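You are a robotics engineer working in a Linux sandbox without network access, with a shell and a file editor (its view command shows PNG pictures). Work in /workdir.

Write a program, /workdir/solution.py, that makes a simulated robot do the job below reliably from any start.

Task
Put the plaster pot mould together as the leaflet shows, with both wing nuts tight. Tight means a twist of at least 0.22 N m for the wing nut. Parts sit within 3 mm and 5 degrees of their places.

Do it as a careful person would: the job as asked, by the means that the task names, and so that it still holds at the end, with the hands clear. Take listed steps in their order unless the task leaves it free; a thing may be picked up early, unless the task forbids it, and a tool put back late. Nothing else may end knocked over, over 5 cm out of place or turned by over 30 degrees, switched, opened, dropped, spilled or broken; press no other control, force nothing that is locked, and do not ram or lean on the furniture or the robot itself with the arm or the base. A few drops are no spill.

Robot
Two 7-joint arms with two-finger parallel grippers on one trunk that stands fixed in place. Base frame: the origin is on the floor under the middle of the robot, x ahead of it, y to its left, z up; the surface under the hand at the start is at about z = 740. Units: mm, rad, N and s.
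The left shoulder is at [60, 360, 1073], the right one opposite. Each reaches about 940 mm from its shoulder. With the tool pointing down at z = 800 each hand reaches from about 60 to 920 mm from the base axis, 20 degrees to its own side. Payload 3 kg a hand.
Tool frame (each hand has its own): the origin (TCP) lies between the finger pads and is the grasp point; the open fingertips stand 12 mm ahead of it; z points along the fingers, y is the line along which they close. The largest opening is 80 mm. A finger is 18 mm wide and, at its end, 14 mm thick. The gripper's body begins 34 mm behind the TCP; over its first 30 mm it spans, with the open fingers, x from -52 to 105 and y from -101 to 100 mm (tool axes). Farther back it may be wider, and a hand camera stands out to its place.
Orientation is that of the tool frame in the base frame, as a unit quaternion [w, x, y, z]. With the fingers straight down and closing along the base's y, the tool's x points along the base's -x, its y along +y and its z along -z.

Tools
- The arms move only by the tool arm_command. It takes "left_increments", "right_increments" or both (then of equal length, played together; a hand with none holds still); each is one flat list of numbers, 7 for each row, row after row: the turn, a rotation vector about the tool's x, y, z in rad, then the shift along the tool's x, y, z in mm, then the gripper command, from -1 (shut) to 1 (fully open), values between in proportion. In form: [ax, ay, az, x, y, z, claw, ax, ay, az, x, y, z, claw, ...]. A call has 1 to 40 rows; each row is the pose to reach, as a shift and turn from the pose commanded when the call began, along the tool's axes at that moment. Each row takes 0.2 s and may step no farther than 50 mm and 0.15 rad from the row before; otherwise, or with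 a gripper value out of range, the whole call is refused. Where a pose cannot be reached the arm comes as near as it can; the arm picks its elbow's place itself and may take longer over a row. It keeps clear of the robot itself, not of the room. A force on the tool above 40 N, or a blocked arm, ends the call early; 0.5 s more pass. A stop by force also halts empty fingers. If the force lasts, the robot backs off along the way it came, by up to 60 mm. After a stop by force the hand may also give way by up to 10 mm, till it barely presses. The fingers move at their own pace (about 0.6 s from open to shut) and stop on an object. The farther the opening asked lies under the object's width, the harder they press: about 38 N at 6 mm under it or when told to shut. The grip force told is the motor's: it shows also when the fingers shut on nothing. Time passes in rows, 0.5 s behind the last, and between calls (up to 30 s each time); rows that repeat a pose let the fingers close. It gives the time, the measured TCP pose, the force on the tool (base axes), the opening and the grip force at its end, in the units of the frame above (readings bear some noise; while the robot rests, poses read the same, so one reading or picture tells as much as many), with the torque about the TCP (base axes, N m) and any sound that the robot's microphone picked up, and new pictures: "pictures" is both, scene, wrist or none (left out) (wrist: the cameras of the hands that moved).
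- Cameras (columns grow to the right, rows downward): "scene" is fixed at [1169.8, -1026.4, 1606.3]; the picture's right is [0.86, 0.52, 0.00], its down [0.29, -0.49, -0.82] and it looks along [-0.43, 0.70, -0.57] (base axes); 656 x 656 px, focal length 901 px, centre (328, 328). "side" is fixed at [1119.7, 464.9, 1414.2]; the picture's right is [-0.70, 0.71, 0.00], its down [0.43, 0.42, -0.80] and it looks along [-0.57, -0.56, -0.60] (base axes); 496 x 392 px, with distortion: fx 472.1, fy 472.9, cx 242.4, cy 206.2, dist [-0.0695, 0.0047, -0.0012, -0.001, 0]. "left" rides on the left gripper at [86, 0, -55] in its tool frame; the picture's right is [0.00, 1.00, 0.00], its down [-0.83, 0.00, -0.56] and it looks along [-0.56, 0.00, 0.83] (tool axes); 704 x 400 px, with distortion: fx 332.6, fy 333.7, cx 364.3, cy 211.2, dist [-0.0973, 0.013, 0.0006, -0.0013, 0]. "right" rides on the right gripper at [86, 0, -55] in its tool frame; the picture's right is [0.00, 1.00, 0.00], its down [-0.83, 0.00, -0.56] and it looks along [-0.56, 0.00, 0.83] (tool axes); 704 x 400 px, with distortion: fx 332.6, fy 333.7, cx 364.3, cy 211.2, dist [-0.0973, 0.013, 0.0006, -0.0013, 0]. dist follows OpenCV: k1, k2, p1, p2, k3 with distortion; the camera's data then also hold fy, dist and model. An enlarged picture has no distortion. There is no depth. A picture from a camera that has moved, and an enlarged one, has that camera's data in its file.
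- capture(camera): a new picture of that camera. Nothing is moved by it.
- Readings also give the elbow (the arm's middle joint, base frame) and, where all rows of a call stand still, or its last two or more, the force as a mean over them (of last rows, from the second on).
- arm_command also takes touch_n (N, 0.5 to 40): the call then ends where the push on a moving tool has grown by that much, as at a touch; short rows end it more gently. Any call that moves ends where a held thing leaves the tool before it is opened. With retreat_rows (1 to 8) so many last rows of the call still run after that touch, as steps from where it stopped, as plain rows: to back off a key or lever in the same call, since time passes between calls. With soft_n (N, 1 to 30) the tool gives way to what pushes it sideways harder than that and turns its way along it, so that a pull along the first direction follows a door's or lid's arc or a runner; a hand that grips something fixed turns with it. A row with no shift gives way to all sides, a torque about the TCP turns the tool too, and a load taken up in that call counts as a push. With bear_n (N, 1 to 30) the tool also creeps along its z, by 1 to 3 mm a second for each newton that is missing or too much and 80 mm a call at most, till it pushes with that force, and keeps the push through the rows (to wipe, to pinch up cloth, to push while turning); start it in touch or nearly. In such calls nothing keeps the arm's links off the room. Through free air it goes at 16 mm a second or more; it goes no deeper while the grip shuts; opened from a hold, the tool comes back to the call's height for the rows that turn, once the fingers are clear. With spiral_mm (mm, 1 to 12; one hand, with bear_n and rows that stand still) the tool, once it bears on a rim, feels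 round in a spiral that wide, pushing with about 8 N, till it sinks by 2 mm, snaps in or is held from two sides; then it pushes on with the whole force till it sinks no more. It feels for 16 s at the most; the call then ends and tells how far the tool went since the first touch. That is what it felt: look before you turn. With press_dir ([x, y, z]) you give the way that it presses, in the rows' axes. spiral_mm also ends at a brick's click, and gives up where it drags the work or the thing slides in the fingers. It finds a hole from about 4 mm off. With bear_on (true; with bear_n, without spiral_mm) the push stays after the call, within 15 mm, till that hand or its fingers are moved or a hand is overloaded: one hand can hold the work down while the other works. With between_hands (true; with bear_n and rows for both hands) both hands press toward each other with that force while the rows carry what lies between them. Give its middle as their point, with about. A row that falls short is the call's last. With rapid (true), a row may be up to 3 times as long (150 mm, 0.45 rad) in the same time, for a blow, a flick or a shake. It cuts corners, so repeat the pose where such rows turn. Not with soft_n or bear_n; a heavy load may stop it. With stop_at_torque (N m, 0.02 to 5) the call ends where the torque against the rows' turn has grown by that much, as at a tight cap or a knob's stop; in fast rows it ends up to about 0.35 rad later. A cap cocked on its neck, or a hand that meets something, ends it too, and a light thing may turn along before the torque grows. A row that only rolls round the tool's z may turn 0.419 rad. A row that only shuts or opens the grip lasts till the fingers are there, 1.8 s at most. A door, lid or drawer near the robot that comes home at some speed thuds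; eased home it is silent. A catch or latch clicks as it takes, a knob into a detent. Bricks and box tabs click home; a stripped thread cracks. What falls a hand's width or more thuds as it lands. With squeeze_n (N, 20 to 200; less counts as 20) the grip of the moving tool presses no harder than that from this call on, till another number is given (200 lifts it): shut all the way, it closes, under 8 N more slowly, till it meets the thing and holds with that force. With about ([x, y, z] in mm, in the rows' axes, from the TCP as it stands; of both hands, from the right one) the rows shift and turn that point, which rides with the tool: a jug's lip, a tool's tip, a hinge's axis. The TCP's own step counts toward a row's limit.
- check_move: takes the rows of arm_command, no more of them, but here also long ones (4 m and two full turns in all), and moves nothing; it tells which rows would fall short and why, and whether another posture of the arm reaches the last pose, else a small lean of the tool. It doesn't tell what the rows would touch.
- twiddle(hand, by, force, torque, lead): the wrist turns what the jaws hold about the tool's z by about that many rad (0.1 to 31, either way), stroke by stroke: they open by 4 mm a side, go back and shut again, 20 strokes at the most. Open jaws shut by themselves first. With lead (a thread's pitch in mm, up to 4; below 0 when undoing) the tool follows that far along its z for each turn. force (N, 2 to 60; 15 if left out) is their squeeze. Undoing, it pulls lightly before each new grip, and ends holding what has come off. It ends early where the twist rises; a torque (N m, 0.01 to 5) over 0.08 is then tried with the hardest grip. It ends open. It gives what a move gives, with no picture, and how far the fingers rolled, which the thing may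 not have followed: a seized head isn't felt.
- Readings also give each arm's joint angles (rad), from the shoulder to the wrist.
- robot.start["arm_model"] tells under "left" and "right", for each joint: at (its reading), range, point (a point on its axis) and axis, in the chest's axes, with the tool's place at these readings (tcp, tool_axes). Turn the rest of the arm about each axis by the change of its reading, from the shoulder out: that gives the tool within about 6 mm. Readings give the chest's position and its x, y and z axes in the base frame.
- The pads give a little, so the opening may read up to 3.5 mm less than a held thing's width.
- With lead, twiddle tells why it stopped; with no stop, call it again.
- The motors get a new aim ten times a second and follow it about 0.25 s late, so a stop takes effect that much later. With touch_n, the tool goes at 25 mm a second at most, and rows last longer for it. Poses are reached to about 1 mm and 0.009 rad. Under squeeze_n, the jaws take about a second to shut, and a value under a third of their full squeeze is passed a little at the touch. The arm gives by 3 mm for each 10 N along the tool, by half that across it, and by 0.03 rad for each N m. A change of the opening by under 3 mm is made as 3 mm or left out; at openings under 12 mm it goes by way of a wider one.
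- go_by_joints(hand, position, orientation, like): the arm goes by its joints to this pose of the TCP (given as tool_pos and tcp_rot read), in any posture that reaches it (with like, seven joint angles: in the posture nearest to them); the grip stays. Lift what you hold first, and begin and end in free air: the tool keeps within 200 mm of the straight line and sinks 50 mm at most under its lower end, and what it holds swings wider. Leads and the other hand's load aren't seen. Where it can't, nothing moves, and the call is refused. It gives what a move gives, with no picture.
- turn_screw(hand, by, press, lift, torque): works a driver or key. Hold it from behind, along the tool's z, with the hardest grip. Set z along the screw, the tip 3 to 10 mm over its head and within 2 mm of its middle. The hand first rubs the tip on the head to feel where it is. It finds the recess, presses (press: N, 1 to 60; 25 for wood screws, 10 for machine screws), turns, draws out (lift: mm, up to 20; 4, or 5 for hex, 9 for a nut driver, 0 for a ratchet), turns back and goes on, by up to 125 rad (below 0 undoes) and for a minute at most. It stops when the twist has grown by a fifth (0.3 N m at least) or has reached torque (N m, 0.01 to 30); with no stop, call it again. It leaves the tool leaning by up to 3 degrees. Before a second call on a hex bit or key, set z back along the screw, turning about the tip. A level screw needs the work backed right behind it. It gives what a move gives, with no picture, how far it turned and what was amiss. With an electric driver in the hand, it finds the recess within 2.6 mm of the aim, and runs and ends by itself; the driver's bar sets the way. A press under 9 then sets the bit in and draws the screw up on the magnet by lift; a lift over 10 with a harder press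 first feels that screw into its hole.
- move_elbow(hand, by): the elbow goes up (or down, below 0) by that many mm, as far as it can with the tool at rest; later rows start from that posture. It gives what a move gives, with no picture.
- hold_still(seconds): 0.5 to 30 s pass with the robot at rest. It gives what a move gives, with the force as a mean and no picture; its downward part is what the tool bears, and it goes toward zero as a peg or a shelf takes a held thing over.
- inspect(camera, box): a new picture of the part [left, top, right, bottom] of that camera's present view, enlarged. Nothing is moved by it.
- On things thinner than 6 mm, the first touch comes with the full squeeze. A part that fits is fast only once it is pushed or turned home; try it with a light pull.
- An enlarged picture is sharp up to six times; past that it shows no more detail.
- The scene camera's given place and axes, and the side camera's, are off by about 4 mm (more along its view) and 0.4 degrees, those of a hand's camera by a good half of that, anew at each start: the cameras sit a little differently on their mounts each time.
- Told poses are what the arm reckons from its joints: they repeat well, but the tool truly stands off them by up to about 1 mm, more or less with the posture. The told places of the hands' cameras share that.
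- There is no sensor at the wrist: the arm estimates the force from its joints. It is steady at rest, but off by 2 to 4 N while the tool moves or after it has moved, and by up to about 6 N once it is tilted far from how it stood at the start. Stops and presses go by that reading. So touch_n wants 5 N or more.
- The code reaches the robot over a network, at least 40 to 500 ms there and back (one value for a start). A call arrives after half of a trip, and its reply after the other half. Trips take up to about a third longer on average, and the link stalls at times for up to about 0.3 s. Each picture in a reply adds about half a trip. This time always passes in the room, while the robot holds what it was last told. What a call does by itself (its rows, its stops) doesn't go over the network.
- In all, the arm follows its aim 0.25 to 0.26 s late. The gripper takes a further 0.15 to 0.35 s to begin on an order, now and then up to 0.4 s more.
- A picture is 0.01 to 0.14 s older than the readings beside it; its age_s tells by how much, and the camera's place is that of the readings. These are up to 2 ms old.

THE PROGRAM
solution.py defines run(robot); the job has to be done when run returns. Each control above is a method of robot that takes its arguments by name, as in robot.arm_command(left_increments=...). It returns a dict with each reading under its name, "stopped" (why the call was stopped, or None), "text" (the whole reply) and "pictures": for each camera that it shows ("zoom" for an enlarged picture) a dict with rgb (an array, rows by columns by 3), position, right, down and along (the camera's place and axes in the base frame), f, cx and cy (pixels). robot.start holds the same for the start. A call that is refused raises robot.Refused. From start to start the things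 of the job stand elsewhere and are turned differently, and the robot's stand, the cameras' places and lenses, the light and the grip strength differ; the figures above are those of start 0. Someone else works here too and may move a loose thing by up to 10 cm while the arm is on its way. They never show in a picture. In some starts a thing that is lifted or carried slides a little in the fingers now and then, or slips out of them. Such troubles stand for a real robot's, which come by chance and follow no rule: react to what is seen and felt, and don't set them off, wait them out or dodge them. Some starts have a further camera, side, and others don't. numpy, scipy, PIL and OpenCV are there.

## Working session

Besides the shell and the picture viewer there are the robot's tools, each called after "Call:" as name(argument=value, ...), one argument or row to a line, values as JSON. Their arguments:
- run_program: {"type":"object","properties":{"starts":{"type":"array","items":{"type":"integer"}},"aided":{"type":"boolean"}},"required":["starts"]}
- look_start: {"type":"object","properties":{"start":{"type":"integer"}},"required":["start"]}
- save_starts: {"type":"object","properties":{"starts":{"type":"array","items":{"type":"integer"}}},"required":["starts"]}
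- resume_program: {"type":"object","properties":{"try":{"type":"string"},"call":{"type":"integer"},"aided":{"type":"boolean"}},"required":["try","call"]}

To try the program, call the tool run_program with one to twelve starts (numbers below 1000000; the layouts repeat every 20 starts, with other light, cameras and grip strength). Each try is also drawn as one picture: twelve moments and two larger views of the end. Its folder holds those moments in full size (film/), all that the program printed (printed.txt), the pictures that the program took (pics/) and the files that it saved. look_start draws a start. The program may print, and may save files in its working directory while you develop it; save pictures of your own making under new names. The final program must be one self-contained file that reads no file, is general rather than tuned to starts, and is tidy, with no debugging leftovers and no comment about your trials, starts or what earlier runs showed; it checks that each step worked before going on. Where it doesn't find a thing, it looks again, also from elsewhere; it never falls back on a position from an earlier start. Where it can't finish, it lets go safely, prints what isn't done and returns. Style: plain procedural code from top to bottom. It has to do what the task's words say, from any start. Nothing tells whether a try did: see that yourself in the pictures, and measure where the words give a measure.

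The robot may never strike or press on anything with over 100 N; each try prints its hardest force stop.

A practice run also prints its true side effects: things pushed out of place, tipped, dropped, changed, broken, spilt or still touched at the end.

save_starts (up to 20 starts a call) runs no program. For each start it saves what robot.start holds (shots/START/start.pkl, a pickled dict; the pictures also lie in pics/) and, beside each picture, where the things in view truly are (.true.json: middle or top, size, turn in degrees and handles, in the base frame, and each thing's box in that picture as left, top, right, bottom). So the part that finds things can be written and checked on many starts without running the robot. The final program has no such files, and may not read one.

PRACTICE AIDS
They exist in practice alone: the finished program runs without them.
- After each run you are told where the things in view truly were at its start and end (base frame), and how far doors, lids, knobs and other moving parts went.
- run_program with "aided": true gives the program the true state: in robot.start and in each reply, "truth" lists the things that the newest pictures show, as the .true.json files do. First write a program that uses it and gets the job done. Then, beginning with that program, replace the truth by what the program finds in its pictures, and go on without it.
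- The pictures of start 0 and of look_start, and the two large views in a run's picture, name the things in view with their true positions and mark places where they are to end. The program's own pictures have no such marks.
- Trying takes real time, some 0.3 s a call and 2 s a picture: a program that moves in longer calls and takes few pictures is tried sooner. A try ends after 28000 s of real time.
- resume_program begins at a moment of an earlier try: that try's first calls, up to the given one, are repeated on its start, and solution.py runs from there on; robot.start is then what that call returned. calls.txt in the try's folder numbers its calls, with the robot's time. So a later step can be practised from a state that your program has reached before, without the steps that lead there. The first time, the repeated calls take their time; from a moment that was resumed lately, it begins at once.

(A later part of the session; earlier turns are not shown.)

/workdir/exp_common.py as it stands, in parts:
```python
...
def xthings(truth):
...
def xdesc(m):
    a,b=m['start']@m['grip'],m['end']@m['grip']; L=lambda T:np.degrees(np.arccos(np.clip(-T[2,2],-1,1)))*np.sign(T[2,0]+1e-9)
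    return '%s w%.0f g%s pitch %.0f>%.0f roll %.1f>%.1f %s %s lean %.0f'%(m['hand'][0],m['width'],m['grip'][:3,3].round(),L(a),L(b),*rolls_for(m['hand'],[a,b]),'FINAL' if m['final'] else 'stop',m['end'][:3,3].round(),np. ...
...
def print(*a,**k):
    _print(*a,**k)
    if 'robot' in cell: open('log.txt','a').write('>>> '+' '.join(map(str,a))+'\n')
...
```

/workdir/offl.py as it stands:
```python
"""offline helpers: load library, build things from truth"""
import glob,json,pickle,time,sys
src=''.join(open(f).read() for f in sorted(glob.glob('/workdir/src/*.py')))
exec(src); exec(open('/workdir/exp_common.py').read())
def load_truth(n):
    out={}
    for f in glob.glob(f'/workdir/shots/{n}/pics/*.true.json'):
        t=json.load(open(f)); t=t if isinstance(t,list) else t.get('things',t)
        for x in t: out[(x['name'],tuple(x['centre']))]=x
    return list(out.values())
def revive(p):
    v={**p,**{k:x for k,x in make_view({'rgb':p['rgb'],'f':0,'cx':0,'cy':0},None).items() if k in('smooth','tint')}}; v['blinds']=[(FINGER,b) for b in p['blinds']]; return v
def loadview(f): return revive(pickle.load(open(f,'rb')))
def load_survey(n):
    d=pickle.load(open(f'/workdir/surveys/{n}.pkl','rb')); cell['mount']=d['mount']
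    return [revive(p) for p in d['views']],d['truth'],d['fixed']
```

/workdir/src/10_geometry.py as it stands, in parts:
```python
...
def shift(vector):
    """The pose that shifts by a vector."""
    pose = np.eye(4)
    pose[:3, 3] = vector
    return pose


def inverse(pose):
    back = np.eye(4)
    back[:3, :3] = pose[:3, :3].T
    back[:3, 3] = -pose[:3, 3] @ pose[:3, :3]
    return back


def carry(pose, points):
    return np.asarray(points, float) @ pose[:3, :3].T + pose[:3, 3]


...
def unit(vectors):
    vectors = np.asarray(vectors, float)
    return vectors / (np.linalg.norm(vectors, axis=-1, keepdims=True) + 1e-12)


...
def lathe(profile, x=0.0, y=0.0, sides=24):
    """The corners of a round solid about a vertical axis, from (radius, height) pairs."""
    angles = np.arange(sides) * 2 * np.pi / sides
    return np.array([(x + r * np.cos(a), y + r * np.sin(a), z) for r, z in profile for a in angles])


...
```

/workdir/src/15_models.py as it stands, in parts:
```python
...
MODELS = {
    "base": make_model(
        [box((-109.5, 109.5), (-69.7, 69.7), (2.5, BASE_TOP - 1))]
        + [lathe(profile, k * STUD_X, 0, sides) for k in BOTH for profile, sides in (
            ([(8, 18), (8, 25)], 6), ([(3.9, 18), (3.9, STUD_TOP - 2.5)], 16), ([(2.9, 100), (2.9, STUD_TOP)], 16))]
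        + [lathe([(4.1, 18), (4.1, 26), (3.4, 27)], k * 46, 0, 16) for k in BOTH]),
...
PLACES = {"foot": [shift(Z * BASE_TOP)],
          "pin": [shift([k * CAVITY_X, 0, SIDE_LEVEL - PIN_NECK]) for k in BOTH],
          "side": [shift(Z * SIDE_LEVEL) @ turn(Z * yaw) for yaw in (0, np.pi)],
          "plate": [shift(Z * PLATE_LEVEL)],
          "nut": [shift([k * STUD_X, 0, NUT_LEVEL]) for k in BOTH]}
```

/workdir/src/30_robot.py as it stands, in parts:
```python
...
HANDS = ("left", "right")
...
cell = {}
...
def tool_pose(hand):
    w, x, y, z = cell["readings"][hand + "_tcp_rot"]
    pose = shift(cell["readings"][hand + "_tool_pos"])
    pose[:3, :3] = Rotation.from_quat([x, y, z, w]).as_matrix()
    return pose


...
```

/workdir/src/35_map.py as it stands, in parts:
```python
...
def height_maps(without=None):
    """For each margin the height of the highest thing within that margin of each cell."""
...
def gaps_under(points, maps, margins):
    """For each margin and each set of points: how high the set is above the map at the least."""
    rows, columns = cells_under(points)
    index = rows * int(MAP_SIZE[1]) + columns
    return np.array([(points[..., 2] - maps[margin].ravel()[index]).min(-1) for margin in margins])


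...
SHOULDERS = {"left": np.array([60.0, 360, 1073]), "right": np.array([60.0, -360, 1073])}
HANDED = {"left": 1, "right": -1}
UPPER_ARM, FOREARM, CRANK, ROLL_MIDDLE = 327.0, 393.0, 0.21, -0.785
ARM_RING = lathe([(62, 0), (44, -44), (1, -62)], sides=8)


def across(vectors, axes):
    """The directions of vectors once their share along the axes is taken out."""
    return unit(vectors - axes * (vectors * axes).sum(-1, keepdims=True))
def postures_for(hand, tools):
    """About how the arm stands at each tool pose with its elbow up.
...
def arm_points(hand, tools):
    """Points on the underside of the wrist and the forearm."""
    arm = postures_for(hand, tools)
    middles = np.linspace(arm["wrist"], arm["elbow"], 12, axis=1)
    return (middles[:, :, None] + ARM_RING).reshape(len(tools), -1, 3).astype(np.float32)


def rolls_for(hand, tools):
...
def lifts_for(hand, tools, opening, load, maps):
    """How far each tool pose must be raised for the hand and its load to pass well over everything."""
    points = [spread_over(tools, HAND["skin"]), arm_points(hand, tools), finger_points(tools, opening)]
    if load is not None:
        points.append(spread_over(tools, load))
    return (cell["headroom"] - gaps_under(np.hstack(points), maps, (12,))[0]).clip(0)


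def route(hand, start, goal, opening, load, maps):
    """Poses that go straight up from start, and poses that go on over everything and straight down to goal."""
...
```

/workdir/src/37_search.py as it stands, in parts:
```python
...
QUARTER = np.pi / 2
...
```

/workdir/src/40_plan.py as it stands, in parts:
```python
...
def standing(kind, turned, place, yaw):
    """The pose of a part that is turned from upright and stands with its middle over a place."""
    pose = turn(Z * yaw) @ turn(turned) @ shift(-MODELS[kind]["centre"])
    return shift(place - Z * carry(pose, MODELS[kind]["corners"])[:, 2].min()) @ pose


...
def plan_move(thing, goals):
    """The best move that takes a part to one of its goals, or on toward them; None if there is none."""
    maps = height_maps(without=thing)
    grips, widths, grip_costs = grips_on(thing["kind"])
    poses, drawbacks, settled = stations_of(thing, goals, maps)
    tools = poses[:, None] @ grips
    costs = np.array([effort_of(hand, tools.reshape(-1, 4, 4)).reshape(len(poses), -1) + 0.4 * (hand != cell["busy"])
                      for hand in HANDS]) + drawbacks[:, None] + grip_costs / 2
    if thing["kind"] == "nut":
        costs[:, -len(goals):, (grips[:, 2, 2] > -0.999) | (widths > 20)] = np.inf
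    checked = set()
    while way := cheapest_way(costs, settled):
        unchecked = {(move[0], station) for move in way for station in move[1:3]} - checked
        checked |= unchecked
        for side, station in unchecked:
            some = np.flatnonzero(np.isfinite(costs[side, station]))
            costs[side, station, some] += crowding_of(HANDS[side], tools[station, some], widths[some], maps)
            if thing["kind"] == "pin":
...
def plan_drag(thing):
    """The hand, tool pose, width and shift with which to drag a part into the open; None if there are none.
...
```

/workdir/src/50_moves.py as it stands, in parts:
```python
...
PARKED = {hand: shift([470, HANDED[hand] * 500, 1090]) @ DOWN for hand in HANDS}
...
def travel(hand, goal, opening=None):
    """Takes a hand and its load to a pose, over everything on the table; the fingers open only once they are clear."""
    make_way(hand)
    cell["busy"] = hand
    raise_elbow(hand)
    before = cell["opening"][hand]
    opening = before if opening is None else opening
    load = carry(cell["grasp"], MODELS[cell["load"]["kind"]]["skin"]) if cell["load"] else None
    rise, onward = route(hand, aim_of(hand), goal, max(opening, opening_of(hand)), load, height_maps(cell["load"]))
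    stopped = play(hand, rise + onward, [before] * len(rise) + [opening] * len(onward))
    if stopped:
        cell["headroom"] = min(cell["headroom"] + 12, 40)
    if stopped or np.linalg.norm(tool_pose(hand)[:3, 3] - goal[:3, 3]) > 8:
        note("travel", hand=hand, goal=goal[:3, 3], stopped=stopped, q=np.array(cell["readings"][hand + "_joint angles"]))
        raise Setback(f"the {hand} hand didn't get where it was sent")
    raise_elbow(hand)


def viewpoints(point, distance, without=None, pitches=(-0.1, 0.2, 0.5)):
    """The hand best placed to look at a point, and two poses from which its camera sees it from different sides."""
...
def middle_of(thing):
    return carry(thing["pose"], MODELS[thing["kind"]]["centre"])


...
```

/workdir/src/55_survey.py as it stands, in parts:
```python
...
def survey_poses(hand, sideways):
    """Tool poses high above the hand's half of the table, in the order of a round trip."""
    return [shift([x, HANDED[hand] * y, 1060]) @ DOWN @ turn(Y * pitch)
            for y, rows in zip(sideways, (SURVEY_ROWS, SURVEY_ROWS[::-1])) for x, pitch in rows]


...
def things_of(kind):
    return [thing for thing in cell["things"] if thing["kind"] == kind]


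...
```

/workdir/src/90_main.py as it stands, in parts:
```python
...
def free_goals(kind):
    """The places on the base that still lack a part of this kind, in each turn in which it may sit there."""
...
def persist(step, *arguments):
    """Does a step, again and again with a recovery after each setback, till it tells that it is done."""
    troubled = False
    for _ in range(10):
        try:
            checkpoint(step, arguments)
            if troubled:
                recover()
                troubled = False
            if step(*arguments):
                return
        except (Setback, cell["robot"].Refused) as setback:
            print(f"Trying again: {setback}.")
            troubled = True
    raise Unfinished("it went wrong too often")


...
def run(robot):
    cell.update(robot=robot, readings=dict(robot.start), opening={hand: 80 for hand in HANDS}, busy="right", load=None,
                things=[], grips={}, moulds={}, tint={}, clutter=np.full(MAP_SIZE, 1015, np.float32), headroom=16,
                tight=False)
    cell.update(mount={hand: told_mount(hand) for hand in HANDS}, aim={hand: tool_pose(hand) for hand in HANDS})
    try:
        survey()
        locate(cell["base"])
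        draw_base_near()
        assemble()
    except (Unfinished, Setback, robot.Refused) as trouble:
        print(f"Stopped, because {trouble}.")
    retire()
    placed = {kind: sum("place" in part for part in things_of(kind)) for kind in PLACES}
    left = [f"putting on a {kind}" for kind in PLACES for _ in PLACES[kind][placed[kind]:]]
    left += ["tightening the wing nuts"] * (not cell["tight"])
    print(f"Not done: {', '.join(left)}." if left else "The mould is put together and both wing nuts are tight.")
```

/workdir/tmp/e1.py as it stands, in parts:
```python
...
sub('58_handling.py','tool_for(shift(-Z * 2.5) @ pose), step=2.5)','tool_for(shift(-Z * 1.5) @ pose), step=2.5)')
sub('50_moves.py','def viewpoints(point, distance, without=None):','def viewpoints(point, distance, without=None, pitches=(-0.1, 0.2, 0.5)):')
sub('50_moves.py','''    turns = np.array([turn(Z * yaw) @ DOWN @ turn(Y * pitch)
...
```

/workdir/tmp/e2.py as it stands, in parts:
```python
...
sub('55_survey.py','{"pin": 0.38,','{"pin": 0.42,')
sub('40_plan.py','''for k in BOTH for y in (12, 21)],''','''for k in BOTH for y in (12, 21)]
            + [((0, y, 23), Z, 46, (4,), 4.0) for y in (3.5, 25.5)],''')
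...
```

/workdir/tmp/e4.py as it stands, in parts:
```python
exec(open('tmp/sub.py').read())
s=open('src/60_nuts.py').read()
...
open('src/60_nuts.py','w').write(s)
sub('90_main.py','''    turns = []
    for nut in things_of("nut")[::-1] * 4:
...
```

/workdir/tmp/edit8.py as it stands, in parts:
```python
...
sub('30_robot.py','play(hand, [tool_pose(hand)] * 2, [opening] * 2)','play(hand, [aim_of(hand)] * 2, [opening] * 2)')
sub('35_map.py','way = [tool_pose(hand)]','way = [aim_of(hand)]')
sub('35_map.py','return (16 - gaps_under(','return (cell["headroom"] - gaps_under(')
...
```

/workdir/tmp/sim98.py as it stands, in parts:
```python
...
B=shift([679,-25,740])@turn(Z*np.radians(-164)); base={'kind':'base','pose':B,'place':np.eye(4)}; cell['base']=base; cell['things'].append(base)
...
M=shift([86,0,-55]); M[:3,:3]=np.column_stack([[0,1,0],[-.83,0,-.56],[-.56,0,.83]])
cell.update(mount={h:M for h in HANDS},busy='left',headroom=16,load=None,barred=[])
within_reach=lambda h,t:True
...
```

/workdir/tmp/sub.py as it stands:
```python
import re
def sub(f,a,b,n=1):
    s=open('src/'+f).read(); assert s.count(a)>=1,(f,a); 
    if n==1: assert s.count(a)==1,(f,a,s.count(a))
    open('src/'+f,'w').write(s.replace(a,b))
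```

```bash
cd /workdir && mkdir -p old/src_v1 && cp src/*.py old/src_v1/
python3 - <<'E'
exec(open('tmp/sub.py').read())
sub('35_map.py','''ARM_RING = lathe([(62, 0), (44, -44), (1, -62)], sides=8)
''','''ARM_RING = lathe([(62, 0), (44, -44), (1, -62)], sides=8)

# How far the forearm bulges toward the robot's middle, at even steps from the wrist to the elbow.
BULGE = np.array([68, 65, 60, 55, 48, 40, 25, 10])
''')
sub('35_map.py','''    middles = np.linspace(arm["wrist"], arm["elbow"], 12, axis=1)
''','''    middles = np.linspace(arm["wrist"], arm["elbow"], 12, axis=1)
    inward = HANDED[hand] * unit(np.cross(arm["wrist"] - SHOULDERS[hand], Z))
    middles = np.hstack([middles, middles[:, :len(BULGE)] + BULGE[:, None] * inward[:, None]])
''')
sub('50_moves.py','''        cell["headroom"] = min(cell["headroom"] + 12, 40)
    if stopped or np.linalg.norm(tool_pose(hand)[:3, 3] - goal[:3, 3]) > 8:
''','''        cell["headroom"] = min(cell["headroom"] + 12, 40)
    if stopped or np.linalg.norm(tool_pose(hand)[:3, 3] - goal[:3, 3]) > 8:
        cell["snags"].append((hand, goal))
''')
sub('40_plan.py','''    if thing["kind"] == "nut":
        costs[:, -len(goals):''','''    for hand, snag in cell["snags"]:
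        costs[HANDS.index(hand)] += 5 * (np.linalg.norm(tools[..., :2, 3] - snag[:2, 3], axis=-1) < 45)
    if thing["kind"] == "nut":
        costs[:, -len(goals):''')
sub('90_main.py','''                tight=False)''','''                snags=[], tight=False)''')
E
cat > tmp/cmp.py <<'E'
import sys
exec(open('/workdir/offl.py').read())
def note(*a,**k): pass
M=shift([86,0,-55]); M[:3,:3]=np.column_stack([[0,1,0],[-.83,0,-.56],[-.56,0,.83]])
within_reach=lambda h,t:True
B0=BULGE.copy()
def path(h,a,b,load,part):
    rise,on=route(h,a,b,80,load,height_maps(part)); W=np.array(rise+on); return W[:,2,3].max(),postures_for(h,W)['stretch'].max()
def go(n):
    xthings(load_truth(n)); cell['things']=[t for t in cell['things'] if abs(middle_of(t)[1])<620]
    cell.update(mount={h:M for h in HANDS},busy='right',headroom=16,load=None,snags=[])
    if not things_of('leaflet'): return None
    base=cell['base']=things_of('base')[0]; base['place']=np.eye(4); out=[]
    if base['pose'][0,3]>700: base['pose']=shift([-20,0,0])@base['pose']
    for kind in PLACES:
        for part in things_of(kind):
            for _ in range(3):
                h,tl=viewpoints(middle_of(part),150+1.3*MODELS[kind]['radius'],part)
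                m=plan_move(part,[base['pose']@p for p in free_goals(kind)])
                if not m: out.append(kind+' NONE'); part['place']=free_goals(kind)[0]; break
                h2=m['hand']; cell['busy']=h2
                z,s=path(h2,shift(Z*20)@m['start']@m['grip'],shift(Z*40)@m['end']@m['grip'],carry(inverse(m['grip']),MODELS[kind]['skin']),part)
                out.append('%s v%d %s z%.0f s%.0f'%(kind,len(tl),xdesc(m),z,s)); part['pose']=m['end']
                if m['final']: part['place']=inverse(base['pose'])@m['end']; break
            part['pose']=base['pose']@part.get('place',np.eye(4))
    for h in HANDS:
        P=[PARKED[h],*survey_poses(h,(420,140))]; out.append('park %s %s'%(h,lifts_for(h,np.array(P),80,None,height_maps()).round()))
    return out
for n in map(int,sys.argv[1:]):
    BULGE=B0*0; a=go(n)
    if a is None: print(n,'no leaflet in truth'); continue
    BULGE=B0; b=go(n); print(n,'leaflet',middle_of(things_of('leaflet')[0])[:2],'same' if a==b else '',flush=True)
    for x in a:
        if x not in b: print('   -',x)
    for x in b:
        if x not in a: print('   +',x)
E
export OMP_NUM_THREADS=1; (timeout 400 python3 tmp/cmp.py 0 2 4 6 8 10 12 14 16 18 > tmp/c0.txt 2>&1 &) ; timeout 400 python3 tmp/cmp.py 1 3 5 7 9 11 13 15 17 19 > tmp/c1.txt 2>&1; sleep 15; cat tmp/c0.txt tmp/c1.txt; sed -i 's/barred=\[\]/snags=[]/' tmp/sim98.py; timeout 100 python3 tmp/sim98.py | grep -v "^\["
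```

```text
0 leaflet [344. -80.] same
2 no leaflet in truth
4 leaflet [924. -20.] same
6 no leaflet in truth
8 no leaflet in truth
10 no leaflet in truth
12 leaflet [919.  77.] same
14 no leaflet in truth
16 leaflet [956.  24.] same
1 leaflet [316. -41.] same
3 no leaflet in truth
5 no leaflet in truth
7 no leaflet in truth
9 leaflet [912.  20.] same
11 no leaflet in truth
13 leaflet [342.  53.] same
15 leaflet [900. -20.] same
17 no leaflet in truth
19 no leaflet in truth
leaflet [436.  82. 873.]
block board [ 690. -250.  752.]
rail board [690. 260. 750.]
places [[450.0, -240.0, 740.0], [450.0, -340.0, 740.0], [450.0, 410.0, 740.0]]
r w58 g[ 0.  0. 14.] pitch 0>0 roll 1.0>1.4 FINAL [ 450. -340.  740.] lean 0
places [[650.0, -230.0, 750.0], [490.0, -210.0, 740.0], [490.0, 400.0, 740.0]]
r w29 g[-1. 14. 38.] pitch -8>-8 roll 1.0>-1.5 FINAL [ 497. -197.  740.] lean 0
```

```bash
cd /workdir && ls surveys | tr '\n' ' '; python3 - <<'E'
import pickle,glob,json
L={}
for f in glob.glob('surveys/*.pkl'):
    n=int(f.split('/')[1][:-4]); d=pickle.load(open(f,'rb'))
    c=[t for t in d['truth'] if t['name']=='leaflet' and abs(t['centre'][1])<620]
    if c: L[n%20]=c[0]
print({k:(v['centre'],v['yaw']) for k,v in sorted(L.items())}); pickle.dump(L,open('tmp/leaflets.pkl','wb'))
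E
sed -i "s/xthings(load_truth(n));/xthings([t for t in load_truth(n) if t['name']!='leaflet']+([LF[n]] if n in LF else []));/; s/^B0=BULGE.copy()/B0=BULGE.copy(); LF=pickle.load(open('tmp\/leaflets.pkl','rb'))/" tmp/cmp.py
export OMP_NUM_THREADS=1; timeout 500 python3 tmp/cmp.py 2 6 8 10 14 18 > tmp/c0.txt 2>&1 & timeout 500 python3 tmp/cmp.py 3 5 7 11 17 19 > tmp/c1.txt 2>&1; wait; cat tmp/c0.txt tmp/c1.txt
```

```text
0.pkl 1.pkl 10.pkl 11.pkl 12.pkl 13.pkl 14.pkl 15.pkl 16.pkl 17.pkl 18.pkl 19.pkl 2.pkl 3.pkl 4.pkl 5.pkl 6.pkl 7.pkl 8.pkl 9.pkl found0.pkl found1.pkl found10.pkl found11.pkl found12.pkl found13.pkl found14.pkl found15.pkl found16.pkl found17.pkl found18.pkl found19.pkl found2.pkl found3.pkl found4.pkl found5.pkl found6.pkl found7.pkl found8.pkl found9.pkl Traceback (most recent call last):
  File "/workdir/tmp/cmp.py", line 6, in <module>
    B0=BULGE.copy(); LF=pickle.load(open('tmp/leaflets.pkl','rb'))
                                    ~~~~^^^^^^^^^^^^^^^^^^^^^^^^^
FileNotFoundError: [Errno 2] No such file or directory: 'tmp/leaflets.pkl'
Traceback (most recent call last):
  File "/workdir/tmp/cmp.py", line 6, in <module>
    B0=BULGE.copy(); LF=pickle.load(open('tmp/leaflets.pkl','rb'))
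                                    ~~~~^^^^^^^^^^^^^^^^^^^^^^^^^
FileNotFoundError: [Errno 2] No such file or directory: 'tmp/leaflets.pkl'
Traceback (most recent call last):
  File "<stdin>", line 4, in <module>
ValueError: invalid literal for int() with base 10: 'found14'
```

```bash
cd /workdir && python3 - <<'E'
import pickle,glob,numpy as np
L={}
for n in range(20):
    d=pickle.load(open(f'surveys/{n}.pkl','rb'))
    c=[t for t in d['truth'] if t['name']=='leaflet' and abs(t['centre'][1])<620]
    if c: L[n]=c[0]
print({k:(v['centre'][:2],v['yaw']) for k,v in sorted(L.items())}); pickle.dump(L,open('tmp/leaflets.pkl','wb'))
E
export OMP_NUM_THREADS=1; timeout 500 python3 tmp/cmp.py 2 6 8 10 14 18 > tmp/c0.txt 2>&1 & timeout 500 python3 tmp/cmp.py 3 5 7 11 17 19 > tmp/c1.txt 2>&1; wait; cat tmp/c0.txt tmp/c1.txt
```

```text
{0: ([344.0, -80.0], 90.0), 1: ([316.0, -41.0], 91.0), 2: ([956.0, 68.0], -91.0), 3: ([913.0, 71.0], -91.0), 4: ([924.0, -20.0], -92.0), 5: ([928.0, 2.0], -88.0), 6: ([958.0, 208.0], -91.0), 7: ([966.0, 51.0], -91.0), 8: ([1016.0, 23.0], -92.0), 9: ([912.0, 20.0], -87.0), 10: ([964.0, 27.0], -93.0), 11: ([911.0, 46.0], -87.0), 12: ([919.0, 77.0], -90.0), 13: ([342.0, 53.0], 93.0), 14: ([929.0, 7.0], -92.0), 15: ([900.0, -20.0], -90.0), 16: ([956.0, 24.0], -86.0), 17: ([899.0, 265.0], -91.0), 18: ([436.0, 82.0], 90.0), 19: ([978.0, -69.0], -91.0)}
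2 leaflet [956.  68.] same
6 leaflet [958. 208.] same
8 leaflet [1016.   23.] same
10 leaflet [964.  27.] same
14 leaflet [929.   7.] same
18 leaflet [436.  82.] 
   - pin v2 r w12 g[ 1.  0. 27.] pitch 8>8 roll -1.9>-1.8 FINAL [712.  -8. 769.] lean 0 z842 s631
   + pin v2 r w12 g[-1.  0. 27.] pitch 8>8 roll -2.2>-1.8 FINAL [712.  -8. 769.] lean 0 z842 s631
3 leaflet [913.  71.] same
5 leaflet [928.   2.] same
7 leaflet [966.  51.] same
11 leaflet [911.  46.] same
17 leaflet [899. 265.] same
19 leaflet [978. -69.] same
```

```bash
cd /workdir && cat > tmp/pin98.py <<'E'
import sys
exec(open('/workdir/tmp/sim98.py').read().split("if __name__")[0])
for t in things_of('side')+things_of('plate')+things_of('pin')[:1]: t.pop('place')
s=things_of('side'); s[0]['pose']=standing('side',0*X,np.array([480,-330,740.]),0.52); s[1]['pose']=standing('side',0*X,np.array([490,-210,740.]),1.57)
things_of('plate')[0]['pose']=shift([450,-480,740]); pin=things_of('pin')[0]; cell['busy']='right'
rng=np.random.default_rng(int(sys.argv[1]))
def test(loc,yaw,tag):
    pin['pose']=B@standing('pin',Y*QUARTER,np.array(loc,float),yaw)
    if gaps_under(carry(pin['pose'],MODELS['pin']['skin']),height_maps(pin),(0,))[0]<-1.5: return
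    m=plan_move(pin,[B@p for p in free_goals('pin')]); d=None if m else plan_drag(pin)
    print(tag,np.round(loc),'yaw %.0f'%np.degrees(yaw),xdesc(m) if m else 'no grip; drag %s'%(d and d[3].round()),flush=True)
if sys.argv[1]=='0':
    l=carry(inverse(B),[634,5,760]); test(l,np.radians(-52+164),'end pose')
    for k in range(9): test([rng.uniform(-40,40),rng.choice([-1,1])*rng.uniform(36,58),20],rng.uniform(0,6.28),'base')
else:
    for k in range(9): test([-24+rng.uniform(-6,6),rng.uniform(-14,14),42],rng.uniform(0,6.28),'foot')
E
export OMP_NUM_THREADS=1; timeout 280 python3 tmp/pin98.py 0 > tmp/c0.txt 2>&1 & timeout 280 python3 tmp/pin98.py 1 > tmp/c1.txt 2>&1; wait; cat tmp/c0.txt tmp/c1.txt | grep -v "board\|leaflet"
```

```text
base [11. 37. 20.] yaw 6 no grip; drag [ -0. -70.   0.]
base [ 25. -56.  20.] yaw 218 l w12 g[10.  0. 28.] pitch -38>52 roll -1.1>1.5 stop [500. 400. 740.] lean 0
base [18. 57. 20.] yaw 294 r w12 g[-12.   0.  18.] pitch 15>15 roll 2.0>-1.2 stop [ 642. -307.  756.] lean 90
base [-40.  55.  20.] yaw 12 r w12 g[-13.   0.  24.] pitch -15>-15 roll 0.7>-0.8 stop [ 650. -305.  756.] lean 90
base [18. 55. 20.] yaw 195 no grip; drag [ -0. -70.   0.]
base [-16. -45.  20.] yaw 10 no grip; drag [-49.  49.   0.]
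base [-30. -50.  20.] yaw 221 l w12 g[ 9.  0. 30.] pitch 45>-45 roll 2.0>-0.1 FINAL [702. -18. 770.] lean 0
base [-9. 58. 20.] yaw 353 r w12 g[-9.  0. 20.] pitch 8>8 roll 1.0>-1.2 stop [ 642. -307.  756.] lean 90
base [15. 51. 20.] yaw 140 no grip; drag [ -0. -70.   0.]
foot [-24.  13.  42.] yaw 52 r w12 g[-9.  0. 21.] pitch 0>0 roll 0.1>-1.3 stop [ 642. -307.  756.] lean 90
foot [-19.  -5.  42.] yaw 152 r w12 g[-12.   0.  19.] pitch 8>8 roll -1.6>-1.2 stop [ 642. -307.  756.] lean 90
foot [-20.  -3.  42.] yaw 198 r w12 g[-12.   0.  19.] pitch 8>8 roll -2.5>-1.2 stop [ 642. -307.  756.] lean 90
foot [-30.   7.  42.] yaw 194 r w12 g[-11.   0.  16.] pitch -23>-22 roll 0.7>-0.8 stop [ 650. -335.  756.] lean 90
foot [-26.   8.  42.] yaw 109 no grip; drag [-49.  49.   0.]
foot [-25. -10.  42.] yaw 145 r w12 g[-13.   0.  19.] pitch 8>8 roll -1.5>-1.2 stop [ 642. -307.  756.] lean 90
foot [-28.  -7.  42.] yaw 270 no grip; drag [-49.  49.   0.]
foot [-27.  -0.  42.] yaw 353 r w12 g[-12.   0.  24.] pitch 15>15 roll -2.0>1.8 stop [ 642. -307.  756.] lean 90
foot [-18.   6.  42.] yaw 195 r w12 g[-9.  0. 21.] pitch 0>0 roll -2.4>-1.3 stop [ 642. -307.  756.] lean 90
```

```bash
cd /workdir && python3 - <<'E'
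exec(open('tmp/sub.py').read())
sub('90_main.py','''    for _ in range(10):
        try:
            checkpoint''','''    for _ in range(16):
        try:
            checkpoint''')
E
python3 final.py && python3 -c "import solution" && cp solution.py old/final_v2.py && diff old/final_v1.py solution.py
```

```text
undefined set()
never used set()
2027 lines; longest 124
662a663,665
> # How far the forearm bulges toward the robot's middle, at even steps from the wrist to the elbow.
> BULGE = np.array([68, 65, 60, 55, 48, 40, 25, 10])
> 
693a697,698
>     inward = HANDED[hand] * unit(np.cross(arm["wrist"] - SHOULDERS[hand], Z))
>     middles = np.hstack([middles, middles[:, :len(BULGE)] + BULGE[:, None] * inward[:, None]])
1091a1097,1098
>     for hand, snag in cell["snags"]:
>         costs[HANDS.index(hand)] += 5 * (np.linalg.norm(tools[..., :2, 3] - snag[:2, 3], axis=-1) < 45)
1180a1188
>         cell["snags"].append((hand, goal))
1861c1869
<     for _ in range(10):
---
>     for _ in range(16):
2006c2014
<                 tight=False)
---
>                 snags=[], tight=False)
```

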